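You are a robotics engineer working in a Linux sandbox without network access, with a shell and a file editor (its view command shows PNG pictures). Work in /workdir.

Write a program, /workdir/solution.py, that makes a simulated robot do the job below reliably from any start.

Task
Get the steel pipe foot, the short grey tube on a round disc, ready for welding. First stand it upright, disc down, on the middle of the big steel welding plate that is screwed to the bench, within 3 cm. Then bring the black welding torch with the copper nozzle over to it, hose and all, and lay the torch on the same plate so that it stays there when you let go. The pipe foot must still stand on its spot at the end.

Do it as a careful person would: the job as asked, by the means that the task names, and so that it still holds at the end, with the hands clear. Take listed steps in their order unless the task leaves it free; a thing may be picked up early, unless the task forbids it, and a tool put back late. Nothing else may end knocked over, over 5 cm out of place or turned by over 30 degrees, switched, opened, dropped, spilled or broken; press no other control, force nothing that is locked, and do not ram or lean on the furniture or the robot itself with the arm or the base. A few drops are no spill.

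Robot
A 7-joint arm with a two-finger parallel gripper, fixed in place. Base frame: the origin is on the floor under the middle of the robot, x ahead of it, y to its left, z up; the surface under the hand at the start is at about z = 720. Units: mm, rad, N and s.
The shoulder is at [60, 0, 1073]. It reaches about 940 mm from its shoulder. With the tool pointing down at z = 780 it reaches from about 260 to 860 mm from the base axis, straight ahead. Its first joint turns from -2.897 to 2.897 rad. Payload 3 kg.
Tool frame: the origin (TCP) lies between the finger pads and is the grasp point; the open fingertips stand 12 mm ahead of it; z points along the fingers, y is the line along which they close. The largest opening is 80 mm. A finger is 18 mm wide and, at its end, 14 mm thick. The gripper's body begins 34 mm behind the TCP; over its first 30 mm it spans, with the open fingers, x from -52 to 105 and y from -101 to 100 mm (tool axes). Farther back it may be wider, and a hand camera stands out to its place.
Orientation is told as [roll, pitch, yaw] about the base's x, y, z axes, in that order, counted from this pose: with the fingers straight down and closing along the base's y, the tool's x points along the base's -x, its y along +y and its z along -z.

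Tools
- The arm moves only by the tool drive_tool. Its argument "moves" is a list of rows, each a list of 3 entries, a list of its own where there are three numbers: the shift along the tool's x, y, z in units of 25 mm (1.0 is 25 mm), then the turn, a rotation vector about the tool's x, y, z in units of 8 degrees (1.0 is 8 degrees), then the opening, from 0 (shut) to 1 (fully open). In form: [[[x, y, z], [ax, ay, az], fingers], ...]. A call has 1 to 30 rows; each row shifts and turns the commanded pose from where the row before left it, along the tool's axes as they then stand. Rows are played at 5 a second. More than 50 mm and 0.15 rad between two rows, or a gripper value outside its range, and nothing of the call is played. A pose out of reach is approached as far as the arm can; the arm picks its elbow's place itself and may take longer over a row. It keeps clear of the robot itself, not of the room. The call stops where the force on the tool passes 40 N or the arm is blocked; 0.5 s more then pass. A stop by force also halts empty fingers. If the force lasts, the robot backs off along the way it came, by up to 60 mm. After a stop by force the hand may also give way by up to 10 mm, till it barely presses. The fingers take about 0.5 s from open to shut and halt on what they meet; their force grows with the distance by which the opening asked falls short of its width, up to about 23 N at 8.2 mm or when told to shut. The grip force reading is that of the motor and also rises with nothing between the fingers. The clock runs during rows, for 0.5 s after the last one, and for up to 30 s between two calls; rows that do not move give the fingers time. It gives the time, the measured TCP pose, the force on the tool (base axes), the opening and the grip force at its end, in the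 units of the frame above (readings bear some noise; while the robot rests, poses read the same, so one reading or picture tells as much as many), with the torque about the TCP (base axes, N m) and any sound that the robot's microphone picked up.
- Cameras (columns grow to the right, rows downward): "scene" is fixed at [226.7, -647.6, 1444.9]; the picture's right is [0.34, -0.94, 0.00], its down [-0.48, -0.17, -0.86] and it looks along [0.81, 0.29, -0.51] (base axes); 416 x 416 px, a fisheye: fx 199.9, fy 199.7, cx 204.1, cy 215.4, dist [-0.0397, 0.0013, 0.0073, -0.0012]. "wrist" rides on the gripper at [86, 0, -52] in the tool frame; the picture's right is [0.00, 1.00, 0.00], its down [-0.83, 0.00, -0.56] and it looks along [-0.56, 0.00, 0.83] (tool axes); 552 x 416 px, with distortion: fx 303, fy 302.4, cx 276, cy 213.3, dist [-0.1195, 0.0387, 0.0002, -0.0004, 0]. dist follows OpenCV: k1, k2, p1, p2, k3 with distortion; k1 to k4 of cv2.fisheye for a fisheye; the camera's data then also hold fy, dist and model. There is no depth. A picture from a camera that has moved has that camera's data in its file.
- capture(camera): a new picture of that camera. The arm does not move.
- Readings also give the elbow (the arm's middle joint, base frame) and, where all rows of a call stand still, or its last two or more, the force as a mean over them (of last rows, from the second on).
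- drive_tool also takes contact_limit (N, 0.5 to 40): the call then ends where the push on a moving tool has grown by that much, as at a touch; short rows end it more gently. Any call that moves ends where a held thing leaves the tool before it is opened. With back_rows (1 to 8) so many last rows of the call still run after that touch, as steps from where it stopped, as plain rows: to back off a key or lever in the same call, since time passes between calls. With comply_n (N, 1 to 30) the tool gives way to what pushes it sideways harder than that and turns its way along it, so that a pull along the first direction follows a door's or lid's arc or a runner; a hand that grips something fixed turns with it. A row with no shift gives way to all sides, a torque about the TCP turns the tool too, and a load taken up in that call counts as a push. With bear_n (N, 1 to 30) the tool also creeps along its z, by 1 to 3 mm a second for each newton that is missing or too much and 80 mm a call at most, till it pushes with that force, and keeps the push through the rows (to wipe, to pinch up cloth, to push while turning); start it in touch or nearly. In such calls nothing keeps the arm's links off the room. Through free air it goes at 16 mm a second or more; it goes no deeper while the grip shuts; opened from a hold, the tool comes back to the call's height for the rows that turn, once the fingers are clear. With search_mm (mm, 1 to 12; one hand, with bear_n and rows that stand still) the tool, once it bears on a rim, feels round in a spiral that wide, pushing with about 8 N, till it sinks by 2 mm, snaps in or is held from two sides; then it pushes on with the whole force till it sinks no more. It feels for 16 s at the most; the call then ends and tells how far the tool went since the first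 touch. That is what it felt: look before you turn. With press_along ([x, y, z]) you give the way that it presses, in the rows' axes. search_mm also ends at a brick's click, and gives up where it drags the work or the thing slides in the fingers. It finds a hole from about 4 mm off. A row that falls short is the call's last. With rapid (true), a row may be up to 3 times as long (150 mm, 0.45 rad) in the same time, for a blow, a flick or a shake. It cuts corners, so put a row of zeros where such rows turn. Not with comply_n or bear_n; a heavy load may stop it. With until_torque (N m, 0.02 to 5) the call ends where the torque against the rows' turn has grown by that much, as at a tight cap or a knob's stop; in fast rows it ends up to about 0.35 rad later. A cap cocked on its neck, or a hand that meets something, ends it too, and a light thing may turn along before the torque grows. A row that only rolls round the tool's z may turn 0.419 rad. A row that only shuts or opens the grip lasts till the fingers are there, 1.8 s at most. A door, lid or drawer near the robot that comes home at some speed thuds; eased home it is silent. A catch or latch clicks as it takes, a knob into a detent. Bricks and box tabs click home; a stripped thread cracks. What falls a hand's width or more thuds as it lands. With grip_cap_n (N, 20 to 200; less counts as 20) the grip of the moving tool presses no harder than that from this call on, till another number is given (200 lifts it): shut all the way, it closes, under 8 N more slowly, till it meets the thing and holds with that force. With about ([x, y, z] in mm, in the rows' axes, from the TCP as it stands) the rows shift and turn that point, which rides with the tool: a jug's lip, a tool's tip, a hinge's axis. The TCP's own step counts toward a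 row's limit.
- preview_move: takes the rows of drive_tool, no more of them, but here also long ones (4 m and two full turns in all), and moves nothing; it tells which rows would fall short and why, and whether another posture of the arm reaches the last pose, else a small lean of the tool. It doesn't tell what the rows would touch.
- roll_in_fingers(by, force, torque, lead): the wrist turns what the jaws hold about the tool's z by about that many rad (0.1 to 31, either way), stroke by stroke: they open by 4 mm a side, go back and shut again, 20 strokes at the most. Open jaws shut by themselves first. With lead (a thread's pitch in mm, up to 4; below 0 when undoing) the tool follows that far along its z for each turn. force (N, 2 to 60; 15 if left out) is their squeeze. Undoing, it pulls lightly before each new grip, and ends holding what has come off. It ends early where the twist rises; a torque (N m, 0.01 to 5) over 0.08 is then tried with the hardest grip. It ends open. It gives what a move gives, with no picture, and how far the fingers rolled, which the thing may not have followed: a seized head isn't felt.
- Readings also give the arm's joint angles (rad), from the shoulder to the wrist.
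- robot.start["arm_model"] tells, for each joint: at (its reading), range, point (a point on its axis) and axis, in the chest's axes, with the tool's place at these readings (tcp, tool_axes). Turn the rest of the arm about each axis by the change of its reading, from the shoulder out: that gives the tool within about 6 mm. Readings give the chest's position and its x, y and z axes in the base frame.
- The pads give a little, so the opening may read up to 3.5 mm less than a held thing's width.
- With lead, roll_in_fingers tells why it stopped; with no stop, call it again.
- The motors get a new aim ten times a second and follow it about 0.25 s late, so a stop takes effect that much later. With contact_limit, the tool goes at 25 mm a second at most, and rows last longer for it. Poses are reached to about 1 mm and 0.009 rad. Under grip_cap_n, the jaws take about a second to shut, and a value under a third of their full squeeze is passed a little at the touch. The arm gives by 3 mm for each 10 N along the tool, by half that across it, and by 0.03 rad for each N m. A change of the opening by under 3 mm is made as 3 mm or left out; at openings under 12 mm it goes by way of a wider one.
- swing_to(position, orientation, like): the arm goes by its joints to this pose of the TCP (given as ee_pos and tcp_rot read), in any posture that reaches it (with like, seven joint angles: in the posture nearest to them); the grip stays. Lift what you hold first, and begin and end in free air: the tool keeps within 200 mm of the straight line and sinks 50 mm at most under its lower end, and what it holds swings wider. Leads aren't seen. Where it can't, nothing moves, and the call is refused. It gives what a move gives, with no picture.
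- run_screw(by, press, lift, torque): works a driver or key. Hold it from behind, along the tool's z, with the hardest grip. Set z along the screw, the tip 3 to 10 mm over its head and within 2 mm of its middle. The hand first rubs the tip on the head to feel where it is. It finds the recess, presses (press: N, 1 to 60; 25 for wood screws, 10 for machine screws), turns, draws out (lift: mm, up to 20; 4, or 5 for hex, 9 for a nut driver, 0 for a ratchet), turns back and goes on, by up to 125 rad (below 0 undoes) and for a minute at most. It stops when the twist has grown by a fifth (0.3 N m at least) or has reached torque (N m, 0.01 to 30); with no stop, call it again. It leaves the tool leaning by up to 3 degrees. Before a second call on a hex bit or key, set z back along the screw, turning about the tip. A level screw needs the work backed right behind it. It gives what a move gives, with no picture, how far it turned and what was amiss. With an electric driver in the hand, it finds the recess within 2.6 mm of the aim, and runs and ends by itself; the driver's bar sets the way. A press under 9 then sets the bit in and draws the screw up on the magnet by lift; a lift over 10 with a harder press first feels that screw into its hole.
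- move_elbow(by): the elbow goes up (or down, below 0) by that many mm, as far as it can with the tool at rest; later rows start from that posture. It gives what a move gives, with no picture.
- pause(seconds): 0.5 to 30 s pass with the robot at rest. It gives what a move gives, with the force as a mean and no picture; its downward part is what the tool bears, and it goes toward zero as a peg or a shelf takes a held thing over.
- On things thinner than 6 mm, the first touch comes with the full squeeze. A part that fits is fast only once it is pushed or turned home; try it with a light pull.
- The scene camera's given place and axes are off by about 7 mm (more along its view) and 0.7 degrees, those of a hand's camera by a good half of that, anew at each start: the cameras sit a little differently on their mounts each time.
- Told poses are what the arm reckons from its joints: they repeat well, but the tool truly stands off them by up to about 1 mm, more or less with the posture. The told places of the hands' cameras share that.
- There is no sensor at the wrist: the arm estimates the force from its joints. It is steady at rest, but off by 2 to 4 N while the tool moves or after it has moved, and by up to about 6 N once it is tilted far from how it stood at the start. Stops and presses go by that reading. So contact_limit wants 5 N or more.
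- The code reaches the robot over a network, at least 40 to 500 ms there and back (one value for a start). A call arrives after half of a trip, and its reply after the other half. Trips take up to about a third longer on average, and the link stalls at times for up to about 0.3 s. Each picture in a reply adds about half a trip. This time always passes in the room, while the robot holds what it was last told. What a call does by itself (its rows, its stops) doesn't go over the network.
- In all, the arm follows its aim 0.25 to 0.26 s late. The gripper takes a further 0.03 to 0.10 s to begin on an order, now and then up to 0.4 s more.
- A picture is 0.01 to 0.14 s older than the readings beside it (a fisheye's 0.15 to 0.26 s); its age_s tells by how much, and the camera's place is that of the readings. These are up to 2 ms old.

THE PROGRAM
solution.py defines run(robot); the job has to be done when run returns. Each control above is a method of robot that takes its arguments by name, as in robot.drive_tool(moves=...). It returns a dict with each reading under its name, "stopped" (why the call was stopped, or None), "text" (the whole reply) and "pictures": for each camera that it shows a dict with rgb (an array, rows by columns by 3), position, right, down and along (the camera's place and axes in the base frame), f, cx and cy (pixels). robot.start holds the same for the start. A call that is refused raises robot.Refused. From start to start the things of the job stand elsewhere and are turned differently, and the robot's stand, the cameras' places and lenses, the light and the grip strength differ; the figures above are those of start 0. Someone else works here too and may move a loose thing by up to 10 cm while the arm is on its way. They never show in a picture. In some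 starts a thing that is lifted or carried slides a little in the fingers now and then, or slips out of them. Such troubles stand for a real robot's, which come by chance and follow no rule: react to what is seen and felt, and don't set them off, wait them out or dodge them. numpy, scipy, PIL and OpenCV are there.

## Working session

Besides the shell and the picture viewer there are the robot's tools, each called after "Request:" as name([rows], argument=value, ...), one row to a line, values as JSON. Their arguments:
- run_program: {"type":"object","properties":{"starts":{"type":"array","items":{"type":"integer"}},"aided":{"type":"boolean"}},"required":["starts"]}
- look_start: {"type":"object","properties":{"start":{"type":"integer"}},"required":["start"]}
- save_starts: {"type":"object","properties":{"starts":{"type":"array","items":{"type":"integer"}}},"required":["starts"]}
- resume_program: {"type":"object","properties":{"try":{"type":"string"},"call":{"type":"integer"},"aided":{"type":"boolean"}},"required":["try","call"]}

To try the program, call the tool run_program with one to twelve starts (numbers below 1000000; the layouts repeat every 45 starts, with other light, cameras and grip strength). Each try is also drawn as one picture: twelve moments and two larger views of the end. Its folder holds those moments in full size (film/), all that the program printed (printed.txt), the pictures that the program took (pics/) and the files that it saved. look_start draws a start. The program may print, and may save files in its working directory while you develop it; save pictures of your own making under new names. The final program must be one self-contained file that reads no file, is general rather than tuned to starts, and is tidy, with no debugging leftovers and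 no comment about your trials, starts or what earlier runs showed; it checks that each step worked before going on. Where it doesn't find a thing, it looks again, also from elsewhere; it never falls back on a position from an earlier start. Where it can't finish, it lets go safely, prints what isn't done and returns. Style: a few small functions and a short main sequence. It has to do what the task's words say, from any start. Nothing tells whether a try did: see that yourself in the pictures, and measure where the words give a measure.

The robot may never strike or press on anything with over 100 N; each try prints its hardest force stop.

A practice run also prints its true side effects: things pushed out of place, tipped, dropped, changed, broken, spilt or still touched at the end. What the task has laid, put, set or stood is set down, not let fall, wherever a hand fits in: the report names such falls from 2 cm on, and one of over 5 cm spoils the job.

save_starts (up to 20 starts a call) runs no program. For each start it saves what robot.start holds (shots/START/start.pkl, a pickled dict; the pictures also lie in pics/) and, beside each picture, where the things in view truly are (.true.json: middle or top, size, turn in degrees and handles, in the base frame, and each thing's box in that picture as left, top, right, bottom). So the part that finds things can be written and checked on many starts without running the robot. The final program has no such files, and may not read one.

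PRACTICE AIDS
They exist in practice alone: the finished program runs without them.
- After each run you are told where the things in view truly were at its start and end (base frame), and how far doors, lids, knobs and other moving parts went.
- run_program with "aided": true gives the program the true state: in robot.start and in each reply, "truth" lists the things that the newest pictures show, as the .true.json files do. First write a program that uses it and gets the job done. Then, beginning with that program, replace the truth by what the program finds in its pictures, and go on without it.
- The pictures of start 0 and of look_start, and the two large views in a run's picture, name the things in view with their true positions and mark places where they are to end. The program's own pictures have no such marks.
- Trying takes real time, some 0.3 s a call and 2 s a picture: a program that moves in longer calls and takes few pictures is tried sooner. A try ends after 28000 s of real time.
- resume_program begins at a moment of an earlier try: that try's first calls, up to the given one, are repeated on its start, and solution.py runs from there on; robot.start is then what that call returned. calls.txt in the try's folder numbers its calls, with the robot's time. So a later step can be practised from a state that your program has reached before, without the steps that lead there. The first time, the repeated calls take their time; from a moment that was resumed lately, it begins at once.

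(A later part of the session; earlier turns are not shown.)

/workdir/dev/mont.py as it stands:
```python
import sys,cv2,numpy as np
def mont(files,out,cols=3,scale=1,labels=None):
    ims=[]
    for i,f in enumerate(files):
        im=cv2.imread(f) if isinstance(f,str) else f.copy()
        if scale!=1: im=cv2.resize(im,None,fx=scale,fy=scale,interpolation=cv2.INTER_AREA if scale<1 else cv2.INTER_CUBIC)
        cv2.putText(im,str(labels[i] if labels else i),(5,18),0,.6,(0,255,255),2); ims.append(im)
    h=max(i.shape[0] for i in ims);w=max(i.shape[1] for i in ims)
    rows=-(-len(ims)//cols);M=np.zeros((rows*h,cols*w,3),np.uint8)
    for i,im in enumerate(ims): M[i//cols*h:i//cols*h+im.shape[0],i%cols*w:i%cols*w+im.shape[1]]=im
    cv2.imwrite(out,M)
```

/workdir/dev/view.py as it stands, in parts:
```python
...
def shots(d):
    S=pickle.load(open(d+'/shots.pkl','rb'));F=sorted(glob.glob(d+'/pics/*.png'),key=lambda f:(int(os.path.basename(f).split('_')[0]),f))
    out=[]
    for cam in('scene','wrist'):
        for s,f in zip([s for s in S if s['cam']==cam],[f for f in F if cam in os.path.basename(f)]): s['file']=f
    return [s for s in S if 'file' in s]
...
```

View /workdir/dev/t.png

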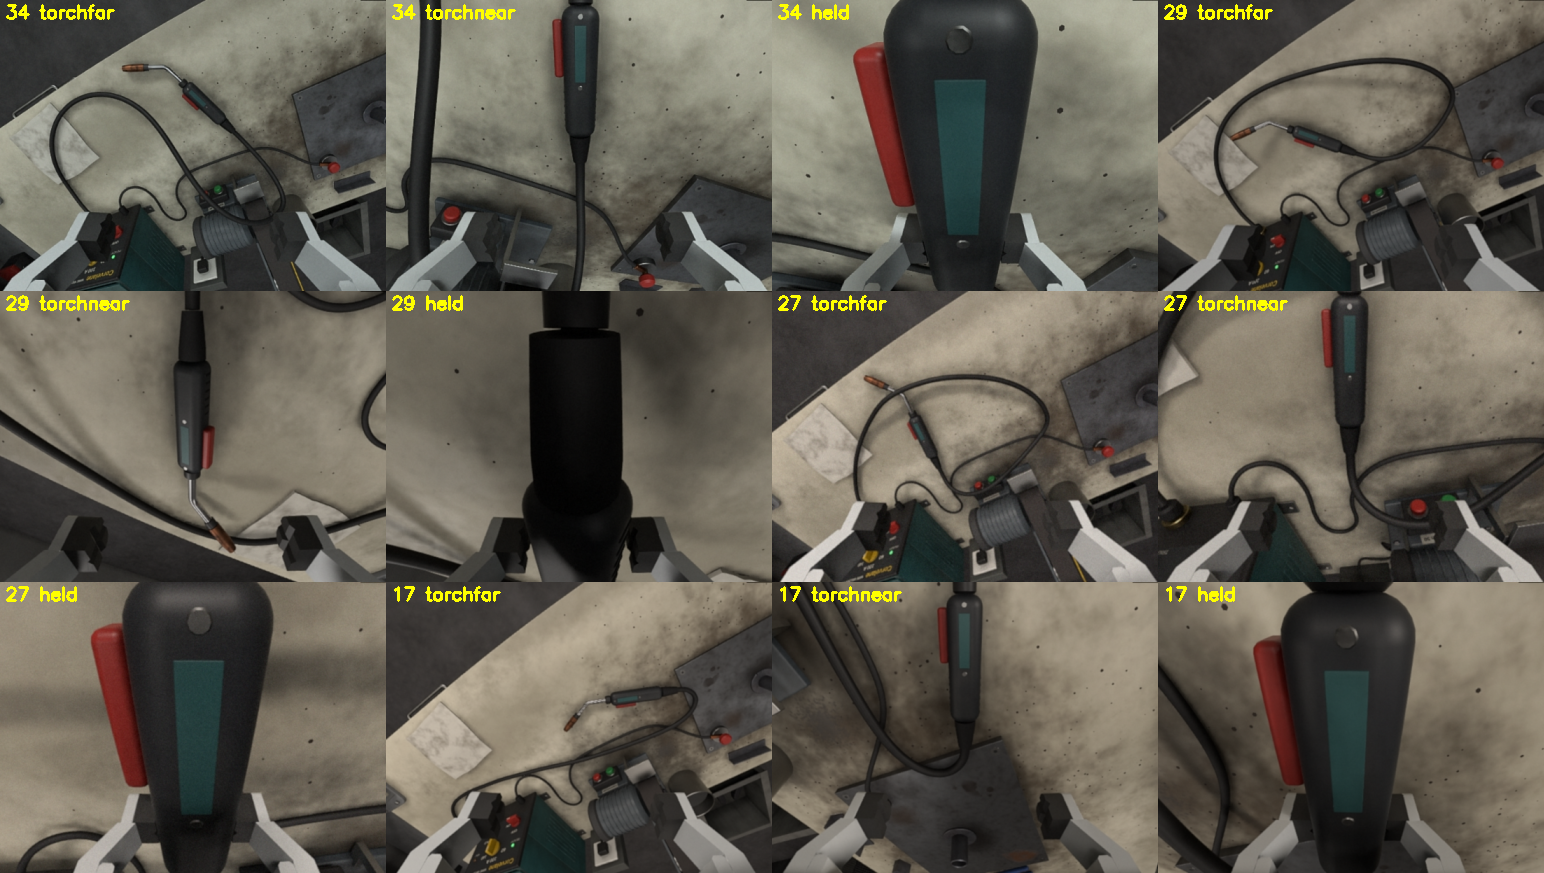

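```bash
cd /workdir; ls; ls dev; ls runs | tail -30; cat solution.py; cat dev/lib.py; cat dev/spy.py
```

```text
dev
pics
runs
shots
solution.py
start0
__pycache__
aided1.py
aided2.py
cfg.json
common.py
feas.py
lg
lib.py
mont.py
o0.png
o1.png
o2.png
s0.png
s1.png
spy.py
summ.py
t.png
t2.png
view.py
w0.png
w1.png
002_start1
005_start0
007_start10
007_start38
007_start9
008_start36
008_start9
009_start1
009_start10
009_start14
009_start16
009_start17
009_start27
009_start28
009_start29
009_start3
009_start34
009_start6
009_start8
010_start16
010_start26
010_start8
011_start16
011_start5
import sys; sys.path.insert(0,'/workdir/dev')
from lib import *
def run(robot):
    e=Exp(robot);e.foot();e.grasp();say=e.robot.say;a=e.a
    a.shot('scene','scene')
    e.follow((e.q[0]-40,min(e.q[1],-130)),10,120);e.follow((300,-170),10,120)
    def sweep(xs,y,t,z=None):
        say('RESULT',y,t,z,*[f"{x}:{e.at((x,y),rad(t),z)[:2]}" for x in xs],a.r['finger_gap'])
    sweep((300,200,100,0),-170,10);a.shot('scene','scene')
    sweep((100,200,300),-170,10);a.shot('scene','scene')
    sweep((200,100,0,-70,-120,-160),-170,10);a.shot('scene','scene')
    sweep((-100,0,100,200),-170,10);a.shot('scene','scene');sweep((300,400),-170,10);a.shot('scene','scene')
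    sweep((300,200,100),-170,10);a.shot('scene','scene')
    sweep((200,100,0,100,200,300),-170,10,1000);a.shot('scene','scene')
    sweep((200,),-170,10,1000);sweep((200,),-170,10,760);a.shot('scene','scene')
    say('RESULT',e.state())
import numpy as np, os, sys, json
sys.path.insert(0,'/workdir/dev')
from spy import Spy
from scipy.spatial.transform import Rotation as Rot
R0=np.diag([-1.,1,-1]); rad=np.radians
def pose(r): return np.array(r['ee_pos'],float), Rot.from_euler('xyz',r['tcp_rot']).as_matrix()@R0
def down(yaw,pitch=0,roll=0): return Rot.from_euler('xyz',[roll,pitch,yaw]).as_matrix()@R0
def unit(a): return np.array([np.cos(a),np.sin(a),0.])
def wrap(a,mid=0): return (a-mid+np.pi)%(2*np.pi)-np.pi+mid
def az(p): return np.arctan2(p[1],p[0]-60)
class Arm:
    def __init__(s,robot): s.robot=robot; s.r=robot.start; s.g=1.
    def path(s,way,step=40,turn=.13,**kw):
        p,R=pose(s.r); rows=[]
        for p1,R1 in way:
            w=Rot.from_matrix(R.T@R1).as_rotvec(); d=np.array(p1)-p
            n=int(max(1,np.ceil(np.linalg.norm(d)/step),np.ceil(np.linalg.norm(w)/turn)))
            for i in range(n):
                Ri=R@Rot.from_rotvec(w*i/n).as_matrix()
                rows.append([(Ri.T@d/n/25).tolist(),(w/n/rad(8)).tolist(),s.g])
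            p,R=np.array(p1,float),R1
        for i in range(0,len(rows),30):
            s.r=s.robot.drive_tool(moves=rows[i:i+30],**kw)
            if s.r['stopped']: break
        return s.r
    def go(s,p,R=None,g=None,**kw):
        if g is not None: s.g=g
        p0,Ra=pose(s.r); R=Ra if R is None else R
        y0=wrap(s.r['tcp_rot'][2],az(p0)+.785); y1=wrap(Rot.from_matrix(R@R0).as_euler('xyz')[2],az(p)+.785)
        way=[(p,R)]
        if abs(y1-y0)>2.5: way.insert(0,((p0+p)/2,down((y0+y1)/2)))
        return s.path(way,**kw)
    def look(s,T,dist,tilt,yaw=None,tag=''):
        T=np.array(T,float); yaw=az(T) if yaw is None else yaw
        R=down(yaw,rad(34-8)-tilt); c=T-dist*(np.sin(tilt)*unit(yaw)-[0,0,np.cos(tilt)])
        s.go(c-R@[86,0,-52],R); return s.shot(tag)
    def shot(s,tag,cam='wrist'):
        s.robot.tag=tag; return s.robot.capture(camera=cam)
class Exp:
    def __init__(s,robot):
        s.robot=robot=Spy(robot); s.a=a=Arm(robot); s.T=T=robot.T
        s.start=int(os.getcwd().split('start')[-1]); s.lay=s.start%45
        p,_=pose(a.r); a.go([p[0],p[1],1120]);a.look(60*unit(0)+640*unit(rad(30))+[0,0,720],600,rad(25),tag='survey')
        P=T['welding plate'];s.b=b=rad(P['yaw']);s.ex,s.ey=unit(b),unit(b+np.pi/2);s.O=np.array(P['top'])+10*s.ex+10*s.ey
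    def W(s,x,y,z=732): return s.O+x*s.ex+y*s.ey+[0,0,z-732]
    def L(s,p): return np.array([(p-s.O)@s.ex,(p-s.O)@s.ey])
    def foot(s):
        a,T,O=s.a,s.T,s.O
        for k in range(3):
            f=np.array(T['steel pipe foot']['centre']);z=az(f)
            if np.linalg.norm((f-O)[:2])<10: break
            if k==0:a.go([f[0],f[1],1050],down(z))
            a.go([f[0],f[1],850],down(z))
            f=np.array(T['steel pipe foot']['centre']);dz=f[2]-747
            a.go([f[0],f[1],810+dz]);a.go([f[0],f[1],757+dz],down(z),step=15);a.go([f[0],f[1],757+dz],down(z),g=0)
            a.go([f[0],f[1],790]);a.go([O[0],O[1],790],down(az(O)),step=25)
            if a.r['finger_gap']>20:a.go([O[0],O[1],760],step=5,contact_limit=6)
            a.go(a.r['ee_pos'],g=1);a.go([O[0],O[1],880])
        a.go([O[0],O[1],1080])
    def torch(s,mid=0):
        T=s.T;h=np.array(T['welding torch']['handles'][0]);ty=rad(T['welding torch']['yaw']);G=h+27*unit(ty);G[2]=h[2]+1
        return G,wrap(ty-s.b,mid)
    def grasp(s,mid=0,flip=None,high=1080,dz=0):
        a=s.a;G,t=s.torch(mid);flip=t>rad(40) if flip is None else flip;s.off=s.b+(0 if flip else np.pi)
        a.go([G[0],G[1],high],down(s.off+t));a.go([G[0],G[1],850],down(s.off+t),step=25);G,t=s.torch(mid);G[2]+=dz
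        a.go([G[0],G[1],800],down(s.off+t),step=20);a.go(G,down(s.off+t),step=10,contact_limit=12);a.go(a.r['ee_pos'],g=0)
        s.zc=780;a.go([G[0],G[1],s.zc],down(s.off+t),step=10);s.q,s.t=s.L(G),t
    def at(s,q,t,z=None,**kw):
        s.q,s.t=np.array(q,float),t;s.a.path([(s.W(*q,z or s.zc),down(s.off+t))],**{'step':25,'turn':.1,**kw});return s.feel()
    def feel(s):
        r=s.a.r;F=np.array(r['ft_force']);return np.round([r['torque'][2],F@s.ex,F@s.ey,F[2]],2)
    def follow(s,goal,lo=-9,hi=9):
        q0=s.q;goal=np.array(goal);n=int(max(1,np.ceil(np.linalg.norm(goal-q0)/70)));t=s.t
        for k in range(1,n+1):
            w=s.at(q0+(goal-q0)*k/n,t);t=np.clip(t+np.clip(w[0]/.9,-.3,.3),rad(lo),rad(hi)) if hi!=9 else t+np.clip(w[0]/.9,-.3,.3)
        return s.at(goal,t)
    def state(s):
        G,t=s.torch(s.t);T=s.T['welding torch'];return f"grip {s.L(G).round()} z {G[2]-1:.0f} t {np.degrees(t):.0f} tilt {T['tilt']} centre {s.L(np.array(T['centre'])).round()}"
    def release(s,note=''):
        a=s.a;w0=s.feel();w=s.at(s.q,s.t,747,step=10);before=s.state();a.go(a.r['ee_pos'],g=1);mid=s.state();w2=s.feel()
        p=np.array(a.r['ee_pos']);a.go([p[0],p[1],850],step=20);s.robot.pause(seconds=4)
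        s.robot.say('RESULT',note,'air',w0,'down',w,before,'| open',w2,'| after',s.state())
"""Development-only wrapper: logs every call and truth into the run folder."""
import json, os, numpy as np, pickle
class Spy:
    def __init__(s, robot):
        s._r=robot; s.start=robot.start; s.Refused=robot.Refused; s.T={}; s.n=0; s.log=open('log.txt','w'); s.tag=''; s.k=0
        s.shots=[]; s.last=None; s._note('start',{},robot.start)
    def say(s,*a): print(*a,file=s.log,flush=True)
    def _note(s,name,kw,r):
        for t in r.get('truth') or []: s.T[t['name']]=t
        for c,p in (r.get('pictures') or {}).items():
            s.shots.append(dict(tag=s.tag,cam=c,truth=dict(s.T),seen=[t['name'] for t in r.get('truth') or []],meta={k:v for k,v in p.items() if k!='rgb'},last=getattr(s,'last',None)))
            pickle.dump(s.shots,open('shots.pkl','wb'))
        if 'ee_pos' in r:
            s.last={k:r.get(k) for k in('ee_pos','tcp_rot','finger_gap')}
            t=s.T.get('welding torch',{});f=s.T.get('steel pipe foot',{})
            s.say(f"{r['clock']:.0f}s",s.tag,name,np.round(r['ee_pos']).astype(int).tolist(),np.round(np.degrees(r['tcp_rot'])).astype(int).tolist(),'F',r['ft_force'],'M',r['torque'],'g',r['finger_gap'],'q7',r['joint angles'][6],(r['stopped'] or '')[:70],r.get('heard',''),
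                  *(['| T',np.round(t['handles'][0]).astype(int).tolist(),t['yaw'],t['tilt'],'F',np.round(f.get('centre',0)).astype(int).tolist(),f.get('tilt')] if t else []))
    def __getattr__(s,name):
        f=getattr(s._r,name)
        def g(**kw):
            r=f(**kw); s._note(name,kw,r); return r
        return g
```

```bash
cd /workdir; cat dev/common.py dev/view.py dev/lg dev/feas.py; cat dev/aided2.py
```

```text
import pickle,json,os,numpy as np,cv2
from mont import mont
def load(s):
    d=pickle.load(open(f'/workdir/shots/{s}/start.pkl','rb'));T={}
    for c in('scene','wrist'):
        for t in json.load(open(f'/workdir/shots/{s}/pics/000_{c}.true.json'))['things']: T[t['name']]=t
    return d,T
def project(p,P):
    R=np.array([p['right'],p['down'],p['along']]);q=(P-np.array(p['position']))@R.T
    z=np.maximum(q[...,2],1e-6);x=q[...,0]/z;y=q[...,1]/z;k=p['dist']
    if p['model']=='fisheye':
        r=np.hypot(q[...,0],q[...,1])+1e-9;t=np.arctan2(r,q[...,2]);td=t*(1+k[0]*t**2+k[1]*t**4+k[2]*t**6+k[3]*t**8)
        x=q[...,0]/r*td;y=q[...,1]/r*td;ok=t<1.15
    else:
        r2=x*x+y*y;g=1+k[0]*r2+k[1]*r2**2+k[4]*r2**3;ok=(q[...,2]>0)&(r2<2)
        x,y=x*g+2*k[2]*x*y+k[3]*(r2+2*x*x),y*g+k[2]*(r2+2*y*y)+2*k[3]*x*y
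    uv=np.stack([p['f']*x+p['cx'],p['fy']*y+p['cy']],-1);uv[~ok]=-99
    return uv
def ortho(p,plate,z,xr=(-400,1100),yr=(-500,300),res=2):
    a=np.radians(plate['yaw']);X,Y=np.meshgrid(np.arange(xr[0],xr[1],res),np.arange(yr[1],yr[0],-res))
    P=np.stack([plate['top'][0]+X*np.cos(a)-Y*np.sin(a),plate['top'][1]+X*np.sin(a)+Y*np.cos(a),0*X+z],-1)
    uv=project(p,P).astype(np.float32)
    return cv2.remap(np.ascontiguousarray(p['rgb'][...,::-1]),uv[...,0],uv[...,1],cv2.INTER_LINEAR)
def pic(path):
    p=json.load(open(path.replace('.png','.json')));p['rgb']=cv2.imread(path)[...,::-1].copy()
    for k in('position','right','down','along','dist'):p[k]=np.array(p[k])
    return p
import sys,glob,pickle
from common import *
def rundir(s,back=1): return sorted(glob.glob(f'/workdir/runs/*_start{s}'),key=lambda d:int(os.path.basename(d).split('_')[0]))[-back]
def shots(d):
    S=pickle.load(open(d+'/shots.pkl','rb'));F=sorted(glob.glob(d+'/pics/*.png'),key=lambda f:(int(os.path.basename(f).split('_')[0]),f))
    out=[]
    for cam in('scene','wrist'):
        for s,f in zip([s for s in S if s['cam']==cam],[f for f in F if cam in os.path.basename(f)]): s['file']=f
    return [s for s in S if 'file' in s]
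def scenes(d,size=270):
    S=shots(d);P=[s['truth']['welding plate'] for s in S if 'welding plate' in s['truth']][0];a=np.radians(P['yaw']);ims=[]
    pts=np.array([[P['top'][0]+x*np.cos(a)-y*np.sin(a),P['top'][1]+x*np.sin(a)+y*np.cos(a),z] for x in(-150,400,1050) for y in(-480,60) for z in(700,950)])
    for s in S[2:]:
        if s['cam']!='scene': continue
        p=pic(s['file']);u=project(p,pts);u=np.clip(u[u[:,0]>-90],0,415);lo,hi=u.min(0),u.max(0);c=(lo+hi)/2;h=max(hi-lo)/2
        M=np.array([[size/2/h,0,size/2-c[0]*size/2/h],[0,size/2/h,size/2-c[1]*size/2/h]])
        ims.append(cv2.warpAffine(np.clip(p['rgb'][...,::-1]*1.3,0,255).astype(np.uint8),M,(size,size),flags=cv2.INTER_CUBIC))
    return ims
if __name__=='__main__':
    mode=sys.argv[1];ims=[];L=[]
    if mode=='s':
        for s in sys.argv[2:]:
            I=scenes(rundir(s),330);I=I[:10]+[I[0]*0]*(-len(I[:10])%5);ims+=I;L+=[f'{s}.{i}' for i in range(len(I))]
        mont(ims,'/workdir/dev/t.png',5,1,L)
    else:
        tags=mode.split(',')
        for s in sys.argv[2:]:
            for x in shots(rundir(s)):
                if x['tag'] in tags: ims.append(x['file']);L.append(f"{s} {x['tag']}")
        mont(ims,'/workdir/dev/t.png',4,.7,L)
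#!/bin/bash
d=$(ls -d /workdir/runs/*_start$1 | sort -V | tail -1); sed -n "${2:-1},${3:-\$}p" $d/log.txt | sed 's/drive_tool//;s/, /,/g;s/\.0 / /g;s/stopped in //;s/the force on the tool//;s/changed by as much as was.*|/felt |/'
import numpy as np,cv2
from mont import mont
T=np.array([(-95,0,9),(-75,0,12)]+[(u,0,17) for u in(-42,-22,-2,18,38,57)]+[(20,16,9),(55,16,9),(80,0,11),(100,0,6),(120,0,6),(137,0,6),(152,15,6),(168,33,11),(185,48,11),(205,68,9)],float)
H=np.array([(-120,0,12),(-150,0,22)],float)
F=np.array([(-27,44,12),(-27,-44,12)],float)
B=np.array([(-27,v,25) for v in range(-75,76,25)],float)
X,Y=np.meshgrid(np.arange(-200,200,4.),np.arange(-160,160,4.));G=X+1j*Y
ims=[];L=[]
for t in range(-180,180,15):
    e=np.exp(1j*np.radians(t+180));at=lambda D:G[...,None]+e*(D[:,0]+1j*D[:,1])
    cl=lambda D,c,r:(abs(at(D)-c)-D[:,2]-r).min(-1)
    A=np.vstack([T,H,F])
    c=np.minimum.reduce([cl(A,0,34),cl(A,146+98j,28),cl(B,0,17)+0])
    C=G+e*(55+30j)
    m=np.minimum.reduce([140-C.real,C.real+180,120-abs(C.imag),140-G.real,120-abs(G.imag)])
    P=at(T[2:]);over=np.maximum(np.maximum(abs(P.real)-200,abs(P.imag)-150),0).max(-1)
    s=np.minimum(np.minimum(c,m),22)-over*.1+X*.02-1000*(X+Y*-.0<-30)
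    i=np.unravel_index(s.argmax(),s.shape);print(t,G[i],'clear',round(c[i]),'margin',round(m[i]),'over',round(over[i]))
    im=np.full((260,330,3),200,np.uint8);px=lambda z:(int(165+z.real/2),int(120-z.imag/2))
    cv2.rectangle(im,px(-200+150j),px(200-150j),(120,120,120),-1);cv2.circle(im,px(0),17,(60,60,60),-1);cv2.circle(im,px(146+98j),14,(0,0,200),-1)
    for D,col,w in((T,(0,0,0),-1),(H,(90,0,0),1),(B,(255,255,255),1)):
        for z,r in zip(at(D)[i],D[:,2]): cv2.circle(im,px(z),int(r/2),col,w)
    ims.append(im);L.append(t)
mont(ims,'t2.png',6,.8,L)
import sys; sys.path.insert(0,'/workdir/dev')
from lib import *
def run(robot):
    robot=Spy(robot); a=Arm(robot); T=robot.T
    start=int(os.getcwd().split('start')[-1]); lay=start%45
    p,_=pose(a.r); a.go([p[0],p[1],1120])
    for z in (0,45): a.look(60*unit(0)+640*unit(rad(z))+[0,0,720],600,rad(25),tag='survey')
    P=T['welding plate'];b=rad(P['yaw']);ex,ey=unit(b),unit(b+np.pi/2);O=np.array(P['top'])+10*ex+10*ey
    W=lambda x,y,z=732:O+x*ex+y*ey+[0,0,z-732]
    L=lambda p:np.array([(p-O)@ex,(p-O)@ey])
    a.look(O,430,rad(20),tag='plate')
    for k in range(3):
        f=np.array(T['steel pipe foot']['centre']);z=az(f)
        if np.linalg.norm((f-O)[:2])<10: break
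        if k==0:a.go([f[0],f[1],1050],down(z))
        a.go([f[0],f[1],880],down(z));a.shot('foot')
        f=np.array(T['steel pipe foot']['centre']);dz=f[2]-747
        a.go([f[0],f[1],810+dz]);a.go([f[0],f[1],757+dz],down(z),step=15);a.go([f[0],f[1],757+dz],down(z),g=0)
        a.go([f[0],f[1],790]);a.go([O[0],O[1],790],down(az(O)),step=25)
        if a.r['finger_gap']>20:a.shot('footheld');a.go([O[0],O[1],760],step=5,contact_limit=6)
        a.go(a.r['ee_pos'],g=1);a.go([O[0],O[1],880]);a.shot('footset')
    a.go([O[0],O[1],1100])
    h=np.array(T['welding torch']['handles'][0]);ty=rad(T['welding torch']['yaw'])
    a.look(W(450,-200,720),560,rad(20),tag='torchfar')
    for d in(-35,35): a.look(h,480,rad(38),az(h)+rad(d*1.6),tag='torchside')
    t=wrap(ty-b,rad({3:90,9:90,10:-90,29:-90}.get(lay,0)))
    flip=t>rad(40); off=b+(0 if flip else np.pi)
    G=h+27*unit(ty); G[2]=h[2]+1
    a.go([G[0],G[1],1080],down(off+t));a.shot('torchhigh')
    a.go([G[0],G[1],900],down(off+t),step=25);a.shot('torchnear')
    h=np.array(T['welding torch']['handles'][0]);ty=rad(T['welding torch']['yaw']);t=wrap(ty-b,t);G=h+27*unit(ty); G[2]=h[2]+1
    a.go([G[0],G[1],850],down(off+t),step=20,g=.85)
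    a.go(G,down(off+t),step=10,contact_limit=12);a.shot('scene','scene')
    if a.r['ee_pos'][2]>G[2]+8: robot.say('RESULT blocked at',a.r['ee_pos'][2]);return
    a.go(a.r['ee_pos'],g=0)
    zc=780
    a.go([G[0],G[1],zc],down(off+t),step=10);a.shot('held')
    def at(q,tt):
        a.path([(W(*q,zc),down(off+tt))],step=25,turn=.1)
        r=a.r;F=np.array(r['ft_force']);return r['torque'][2],F@ex,F@ey,F[2]
    q=L(G);t0=t;m0=a.r['torque'][2]
    for goal in([(q[0]-40,min(q[1],-130)),(260,-130),(150,-30)] if 0<t<rad(100) else [(q[0]-40,min(q[1],-170)),(260,-170),(130,-130)] if t>0 or t>-rad(150) else [(q[0]-40,min(q[1],-200)),(260,-200),(60,-140)]):
        n=int(np.ceil(np.linalg.norm(goal-q)/70));q0=q
        for k in range(1,n+1):
            q=q0+(goal-q0)*k/n;m=at(q,t)[0];t+=np.clip(m/.7,-.3,.3)
            if a.r['finger_gap']<20: robot.say('RESULT lost');return
    m=at(q,t)[0];t+=np.clip(m/.7,-.3,.3);a.shot('scene','scene')
    s=-1 if t>0 else 1;out=[]
    for d in(0,20,40,60,40,20,0):
        w=at(q,t+s*rad(d));out.append(f"{np.degrees(t)+s*d:.0f}:{w[0]:.2f}({w[1]:.1f},{w[2]:.1f})")
        if d==60:a.shot('scene','scene')
    robot.say('RESULT t0',round(np.degrees(t0)),'m0',m0,'at',q,*out,'Fz',w[3],'gap',a.r['finger_gap'])
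```

View /workdir/start0/pics/000_scene.png

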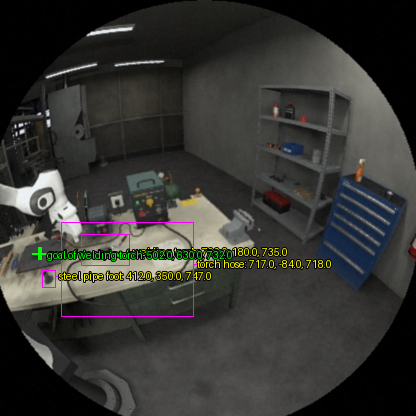

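```bash
cd /workdir/dev; python3 view.py survey,plate,foot,footheld,footset,torchfar,torchside,torchhigh,torchnear,held 16; ls ../runs/009_start16; cat ../shots/16/pics/000_scene.true.json | head -c 3000
```

```text
calls.txt
film
film.png
log.txt
pics
printed.txt
shots.pkl
solution.py
{"time_s": 0.0, "things": [{"name": "steel pipe foot", "centre": [493.0, 354.0, 747.0], "size": [68.0, 68.0, 55.0], "yaw": 33.0, "tilt": 0, "foot_top_z": [720.0, 775.0], "box": [68, 322, 86, 341]}, {"name": "welding plate", "top": [537.0, 665.0, 732.0], "size": [320.0, 240.0], "yaw": -45.0}, {"name": "welding torch", "centre": [702.0, 79.0, 735.0], "size": [310.0, 93.0, 30.0], "yaw": 51.0, "tilt": 0, "foot_top_z": [720.0, 750.0], "handles": [[710.0, 135.0, 735.0]], "box": [125, 318, 156, 357]}]}
```

View /workdir/dev/t.png

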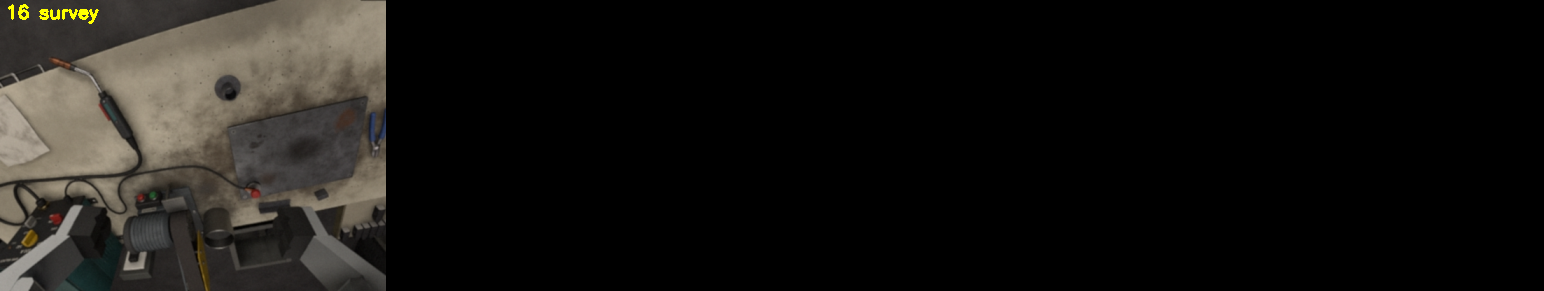

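```bash
cd /workdir/dev; cat > v2.py <<'E'
import sys
from view import *
tags=sys.argv[1].split(',');ims=[];L=[]
for d in sys.argv[2:]:
    for x in shots('/workdir/runs/'+d.replace('s','_start')):
        if x['tag'] in tags: ims.append(x['file']);L.append(f"{d} {x['tag']}")
mont(ims,'/workdir/dev/t.png',4,.7,L)
E
python3 v2.py survey,plate,foot,footheld,footset,torchfar,torchside,torchhigh,torchnear,held 009s16; cat mont.py
```

```text
import sys,cv2,numpy as np
def mont(files,out,cols=3,scale=1,labels=None):
    ims=[]
    for i,f in enumerate(files):
        im=cv2.imread(f) if isinstance(f,str) else f.copy()
        if scale!=1: im=cv2.resize(im,None,fx=scale,fy=scale,interpolation=cv2.INTER_AREA if scale<1 else cv2.INTER_CUBIC)
        cv2.putText(im,str(labels[i] if labels else i),(5,18),0,.6,(0,255,255),2); ims.append(im)
    h=max(i.shape[0] for i in ims);w=max(i.shape[1] for i in ims)
    rows=-(-len(ims)//cols);M=np.zeros((rows*h,cols*w,3),np.uint8)
    for i,im in enumerate(ims): M[i//cols*h:i//cols*h+im.shape[0],i%cols*w:i%cols*w+im.shape[1]]=im
    cv2.imwrite(out,M)
```

View /workdir/dev/t.png

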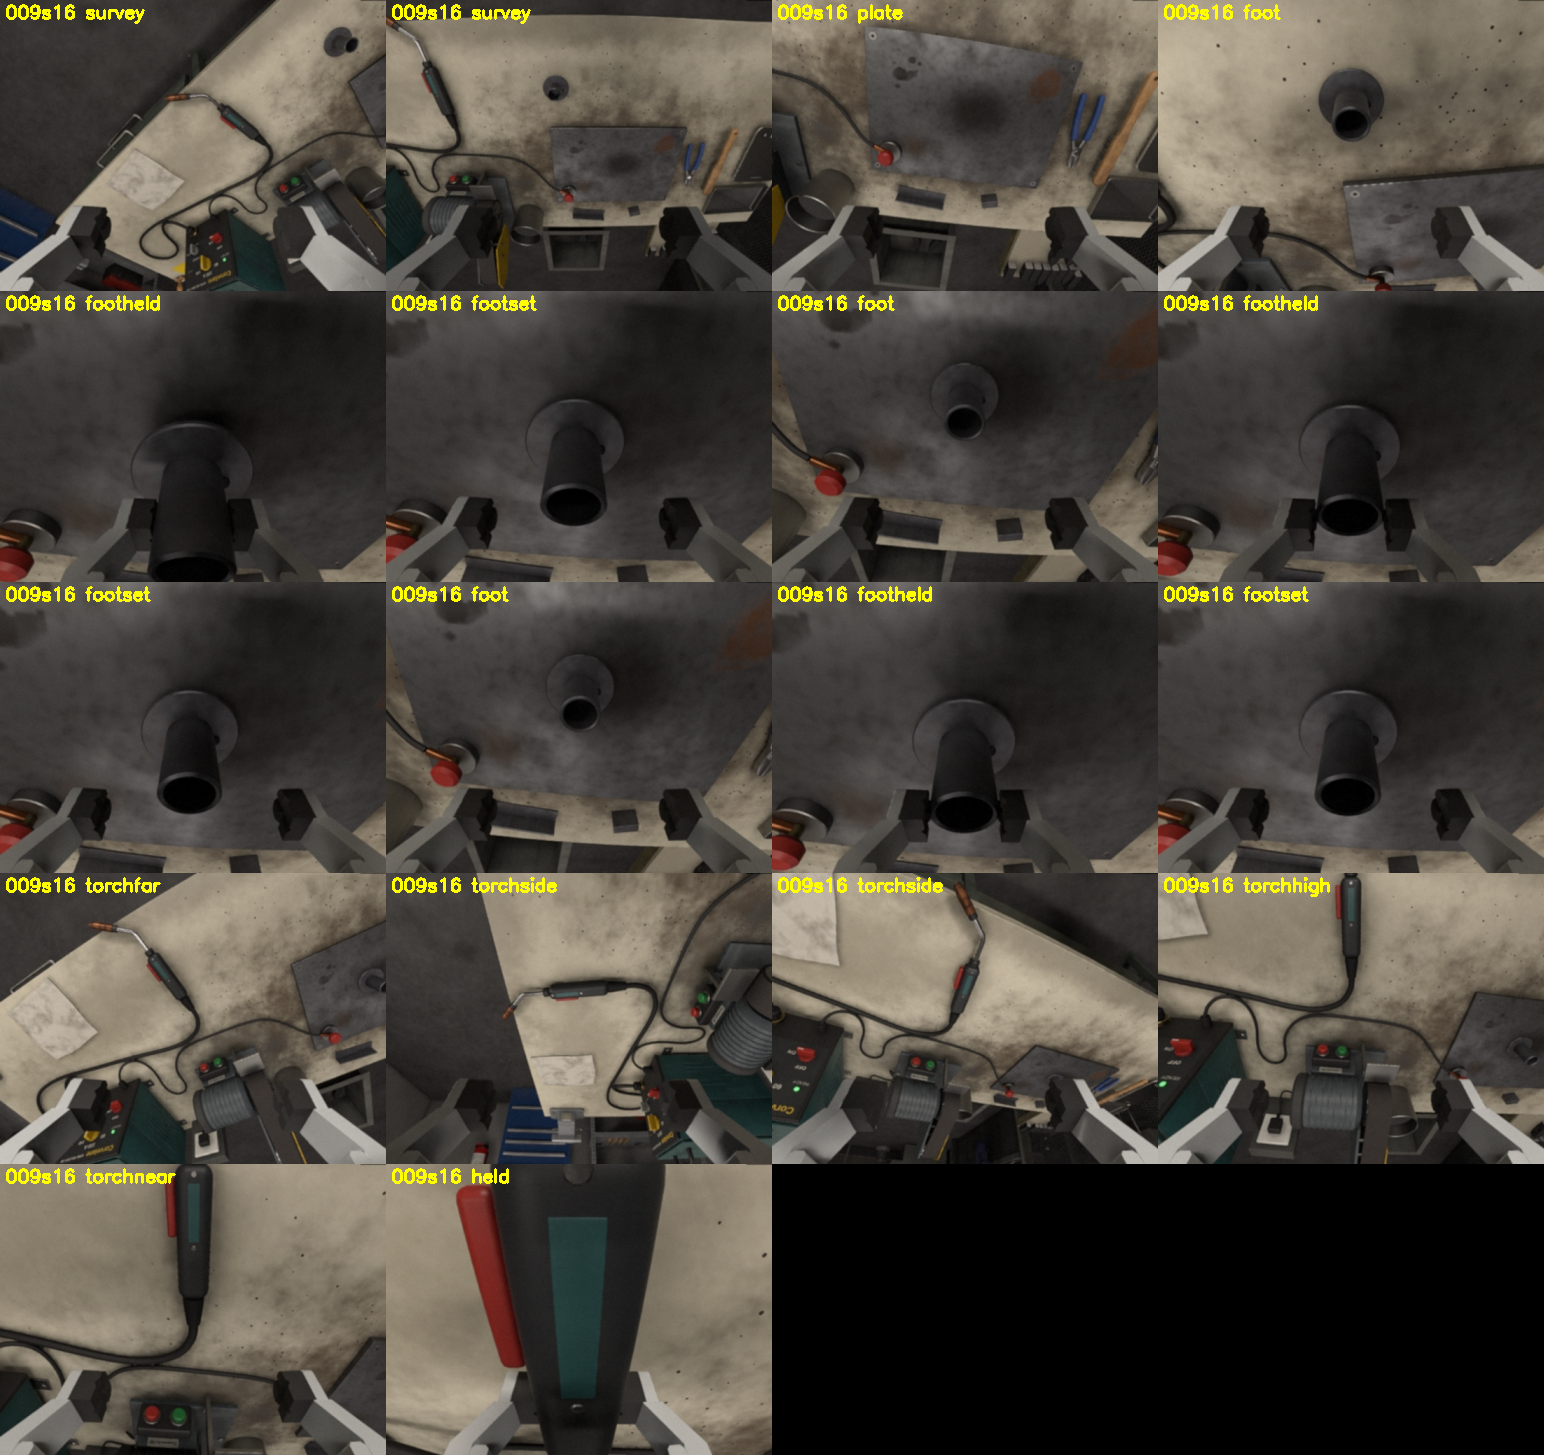

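```bash
cd /workdir/dev; sed -n 1,40p ../runs/009_start16/log.txt | sed 's/drive_tool//;s/, /,/g;s/\.0 / /g' | cut -c1-230; cat ../runs/009_start16/printed.txt | head
```

```text
0s  start [127,436,1053] [0,0,0] F [0.0,0.0,0.0] M [0.0,0.0,0.0] g 80 q7 1.398   | T [710,135,735] 51 0 F [493,354,747] 0
1s   [128,436,1120] [0,0,0] F [-0.5,-0.1,-0.4] M [0.02,-0.12,-0.19] g 80 q7 1.393   | T [710,135,735] 51 0 F [493,354,747] 0
6s   [532,1,1209] [0,1,0] F [-1.1,0.6,0.4] M [-0.16,-0.28,-0.19] g 80 q7 0.293   | T [710,135,735] 51 0 F [493,354,747] 0
9s survey  [394,334,1211] [0,1,45] F [0.9,-0.5,-0.3] M [0.1,-0.13,-0.18] g 80 q7 0.134   | T [710,135,735] 51 0 F [493,354,747] 0
13s survey  [508,602,1078] [0,6,53] F [0.1,0.8,-0.7] M [-0.12,-0.01,-0.25] g 80 q7 -0.075   | T [710,135,735] 51 0 F [493,354,747] 0
16s plate  [493,354,1050] [0,0,39] F [0.2,-0.9,-0.7] M [0.11,-0.13,0.03] g 80 q7 -0.033   | T [710,135,735] 51 0 F [493,354,747] 0
18s plate  [493,354,880] [0,0,39] F [0.6,-0.7,0.4] M [0.14,-0.08,-0.27] g 80 q7 -0.251   | T [710,135,735] 51 0 F [493,354,747] 0
20s foot  [493,354,810] [0,0,39] F [-0.3,0.1,-1.1] M [0.0,-0.09,-0.16] g 80 q7 -0.354   | T [710,135,735] 51 0 F [493,354,747] 0
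22s foot  [493,354,757] [0,0,39] F [-0.5,-0.7,0.5] M [0.01,-0.28,-0.23] g 80 q7 -0.407   | T [710,135,735] 51 0 F [493,354,747] 0
23s foot  [493,354,758] [0,0,39] F [-0.2,-0.4,0.5] M [0.12,-0.16,-0.23] g 32.5 q7 -0.4   | T [710,135,735] 51 0 F [494,353,748] 0
25s foot  [493,354,789] [0,0,39] F [-0.5,-0.4,-1.7] M [-0.01,-0.09,-0.18] g 32.5 q7 -0.358   | T [710,135,735] 51 0 F [494,353,779] 0
29s foot  [547,640,792] [0,0,52] F [-0.4,0.3,-2.5] M [-0.12,-0.29,-0.1] g 32.5 q7 -0.054   | T [710,135,735] 51 0 F [548,640,782] 0
30s footheld  [546,641,791] [0,0,52] F [-0.8,0.5,-1.8] M [-0.04,-0.19,-0.11] g 32.5 q7 -0.051   | T [710,135,735] 51 0 F [547,641,781] 1
32s footheld  [546,641,791] [0,0,52] F [-0.3,-0.5,0.9] M [0.06,-0.05,-0.13] g 80 q7 -0.051   | T [710,135,735] 51 0 F [550,643,759] 0
33s footheld  [546,642,802] [0,0,52] F [-0.8,-0.2,-0.1] M [-0.08,-0.21,-0.07] g 80 q7 -0.044   | T [710,135,735] 51 0 F [550,643,759] 0
36s footset  [550,642,880] [0,0,53] F [0.2,0.8,-0.2] M [-0.14,-0.03,-0.24] g 80 q7 -0.049   | T [710,135,735] 51 0 F [550,643,759] 0
38s foot  [550,642,832] [0,0,53] F [-0.4,-0.5,-1.2] M [0.13,-0.19,-0.43] g 80 q7 -0.051   | T [710,135,735] 51 0 F [550,643,759] 0
39s foot  [548,640,807] [0,0,53] F [0.0,-0.6,-0.3] M [-0.05,-0.19,-0.28] g 80 q7 -0.042   | T [710,135,735] 51 0 F [550,643,759] 0
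41s foot  [547,640,797] [0,0,53] F [0.9,-1.9,0.3] M [0.09,-0.02,-0.11] g 32.2 q7 -0.037   | T [710,135,735] 51 0 F [550,643,759] 0
42s foot  [547,640,797] [0,0,53] F [0.9,-1.8,0.5] M [0.1,0.0,-0.14] g 32.2 q7 -0.037   | T [710,135,735] 51 0 F [550,643,759] 0
43s foot  [547,640,797] [0,0,53] F [0.9,-1.9,0.6] M [0.12,-0.02,-0.13] g 32.2 q7 -0.037   | T [710,135,735] 51 0 F [550,643,759] 0
45s footheld  [547,640,797] [0,0,53] F [0.0,-2.9,3.5] M [0.11,-0.02,-0.13] g 32.2 q7 -0.037   | T [710,135,735] 51 0 F [550,643,759] 0
46s footheld  [547,640,795] [0,0,53] F [-0.5,-0.3,0.7] M [0.01,-0.23,-0.03] g 80 q7 -0.037   | T [710,135,735] 51 0 F [550,643,759] 0
48s footheld  [546,641,805] [0,0,53] F [0.7,-0.6,0.6] M [0.05,-0.01,-0.12] g 80 q7 -0.023   | T [710,135,735] 51 0 F [550,643,759] 0
50s footset  [550,642,880] [0,0,53] F [-0.2,0.1,0.5] M [-0.05,-0.02,-0.15] g 80 q7 -0.026   | T [710,135,735] 51 0 F [550,643,759] 0
52s foot  [549,642,841] [0,0,53] F [0.2,-0.4,0.7] M [0.04,-0.19,-0.2] g 80 q7 -0.023   | T [710,135,735] 51 0 F [550,643,759] 0
54s foot  [548,641,805] [0,0,53] F [-0.3,-1.3,0.5] M [0.12,-0.15,-0.12] g 80 q7 -0.01   | T [710,135,735] 51 0 F [550,643,759] 0
55s foot  [547,640,794] [0,0,53] F [-1.1,-0.5,2.0] M [-0.23,-0.3,-0.05] g 32.2 q7 -0.01   | T [710,135,735] 51 0 F [550,643,759] 0
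56s foot  [547,640,794] [0,0,53] F [-1.6,-0.9,3.0] M [-0.26,-0.31,-0.05] g 32.2 q7 -0.009   | T [710,135,735] 51 0 F [550,643,759] 0
58s foot  [547,640,794] [0,0,53] F [0.0,0.3,2.7] M [-0.21,-0.33,-0.06] g 32.2 q7 -0.009   | T [710,135,735] 51 0 F [550,643,759] 0
60s footheld  [547,640,794] [0,0,53] F [-0.4,-0.6,1.1] M [-0.17,-0.2,-0.1] g 32.2 q7 -0.009 stopped in row 2: the force on the tool changed by as much as was aske  | T [710,135,735] 51 0 F [550,643,759] 0
61s footheld  [548,639,793] [0,0,53] F [1.5,0.5,0.1] M [-0.11,-0.13,-0.15] g 80 q7 -0.012   | T [710,135,735] 51 0 F [550,643,759] 0
63s footheld  [547,642,803] [0,0,53] F [0.4,-0.2,-0.2] M [0.04,-0.05,-0.05] g 80 q7 -0.009   | T [710,135,735] 51 0 F [550,643,759] 0
65s footset  [547,645,878] [0,0,53] F [-0.3,0.2,-0.5] M [0.05,-0.28,-0.15] g 80 q7 0   | T [710,135,735] 51 0 F [550,643,759] 0
69s footset  [621,173,1186] [0,6,17] F [-0.5,-1.1,0.5] M [0.1,-0.19,-0.17] g 80 q7 -0.026   | T [710,135,735] 51 0 F [550,643,759] 0
73s torchfar  [566,275,1081] [0,-12,-45] F [-0.9,-0.4,-0.3] M [-0.06,-0.15,-0.23] g 80 q7 1.442   | T [710,135,735] 51 0 F [550,643,759] 0
77s torchside  [636,-51,1079] [1,-12,68] F [0.6,-0.4,-0.1] M [-0.08,-0.13,-0.18] g 80 q7 -1.477   | T [710,135,735] 51 0 F [550,643,759] 0
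80s torchside  [728,156,1079] [0,0,51] F [0.2,-0.1,0.6] M [-0.1,-0.05,-0.06] g 80 q7 -0.78   | T [710,135,735] 51 0 F [550,643,759] 0
83s torchhigh  [727,156,900] [0,0,51] F [0.2,0.0,0.5] M [-0.11,-0.04,-0.15] g 80 q7 -0.859   | T [710,135,735] 51 0 F [550,643,759] 0
86s torchnear  [728,156,850] [0,0,51] F [-0.1,0.4,0.2] M [-0.19,-0.05,-0.25] g 67.9 q7 -0.881   | T [710,135,735] 51 0 F [550,643,759] 0
```

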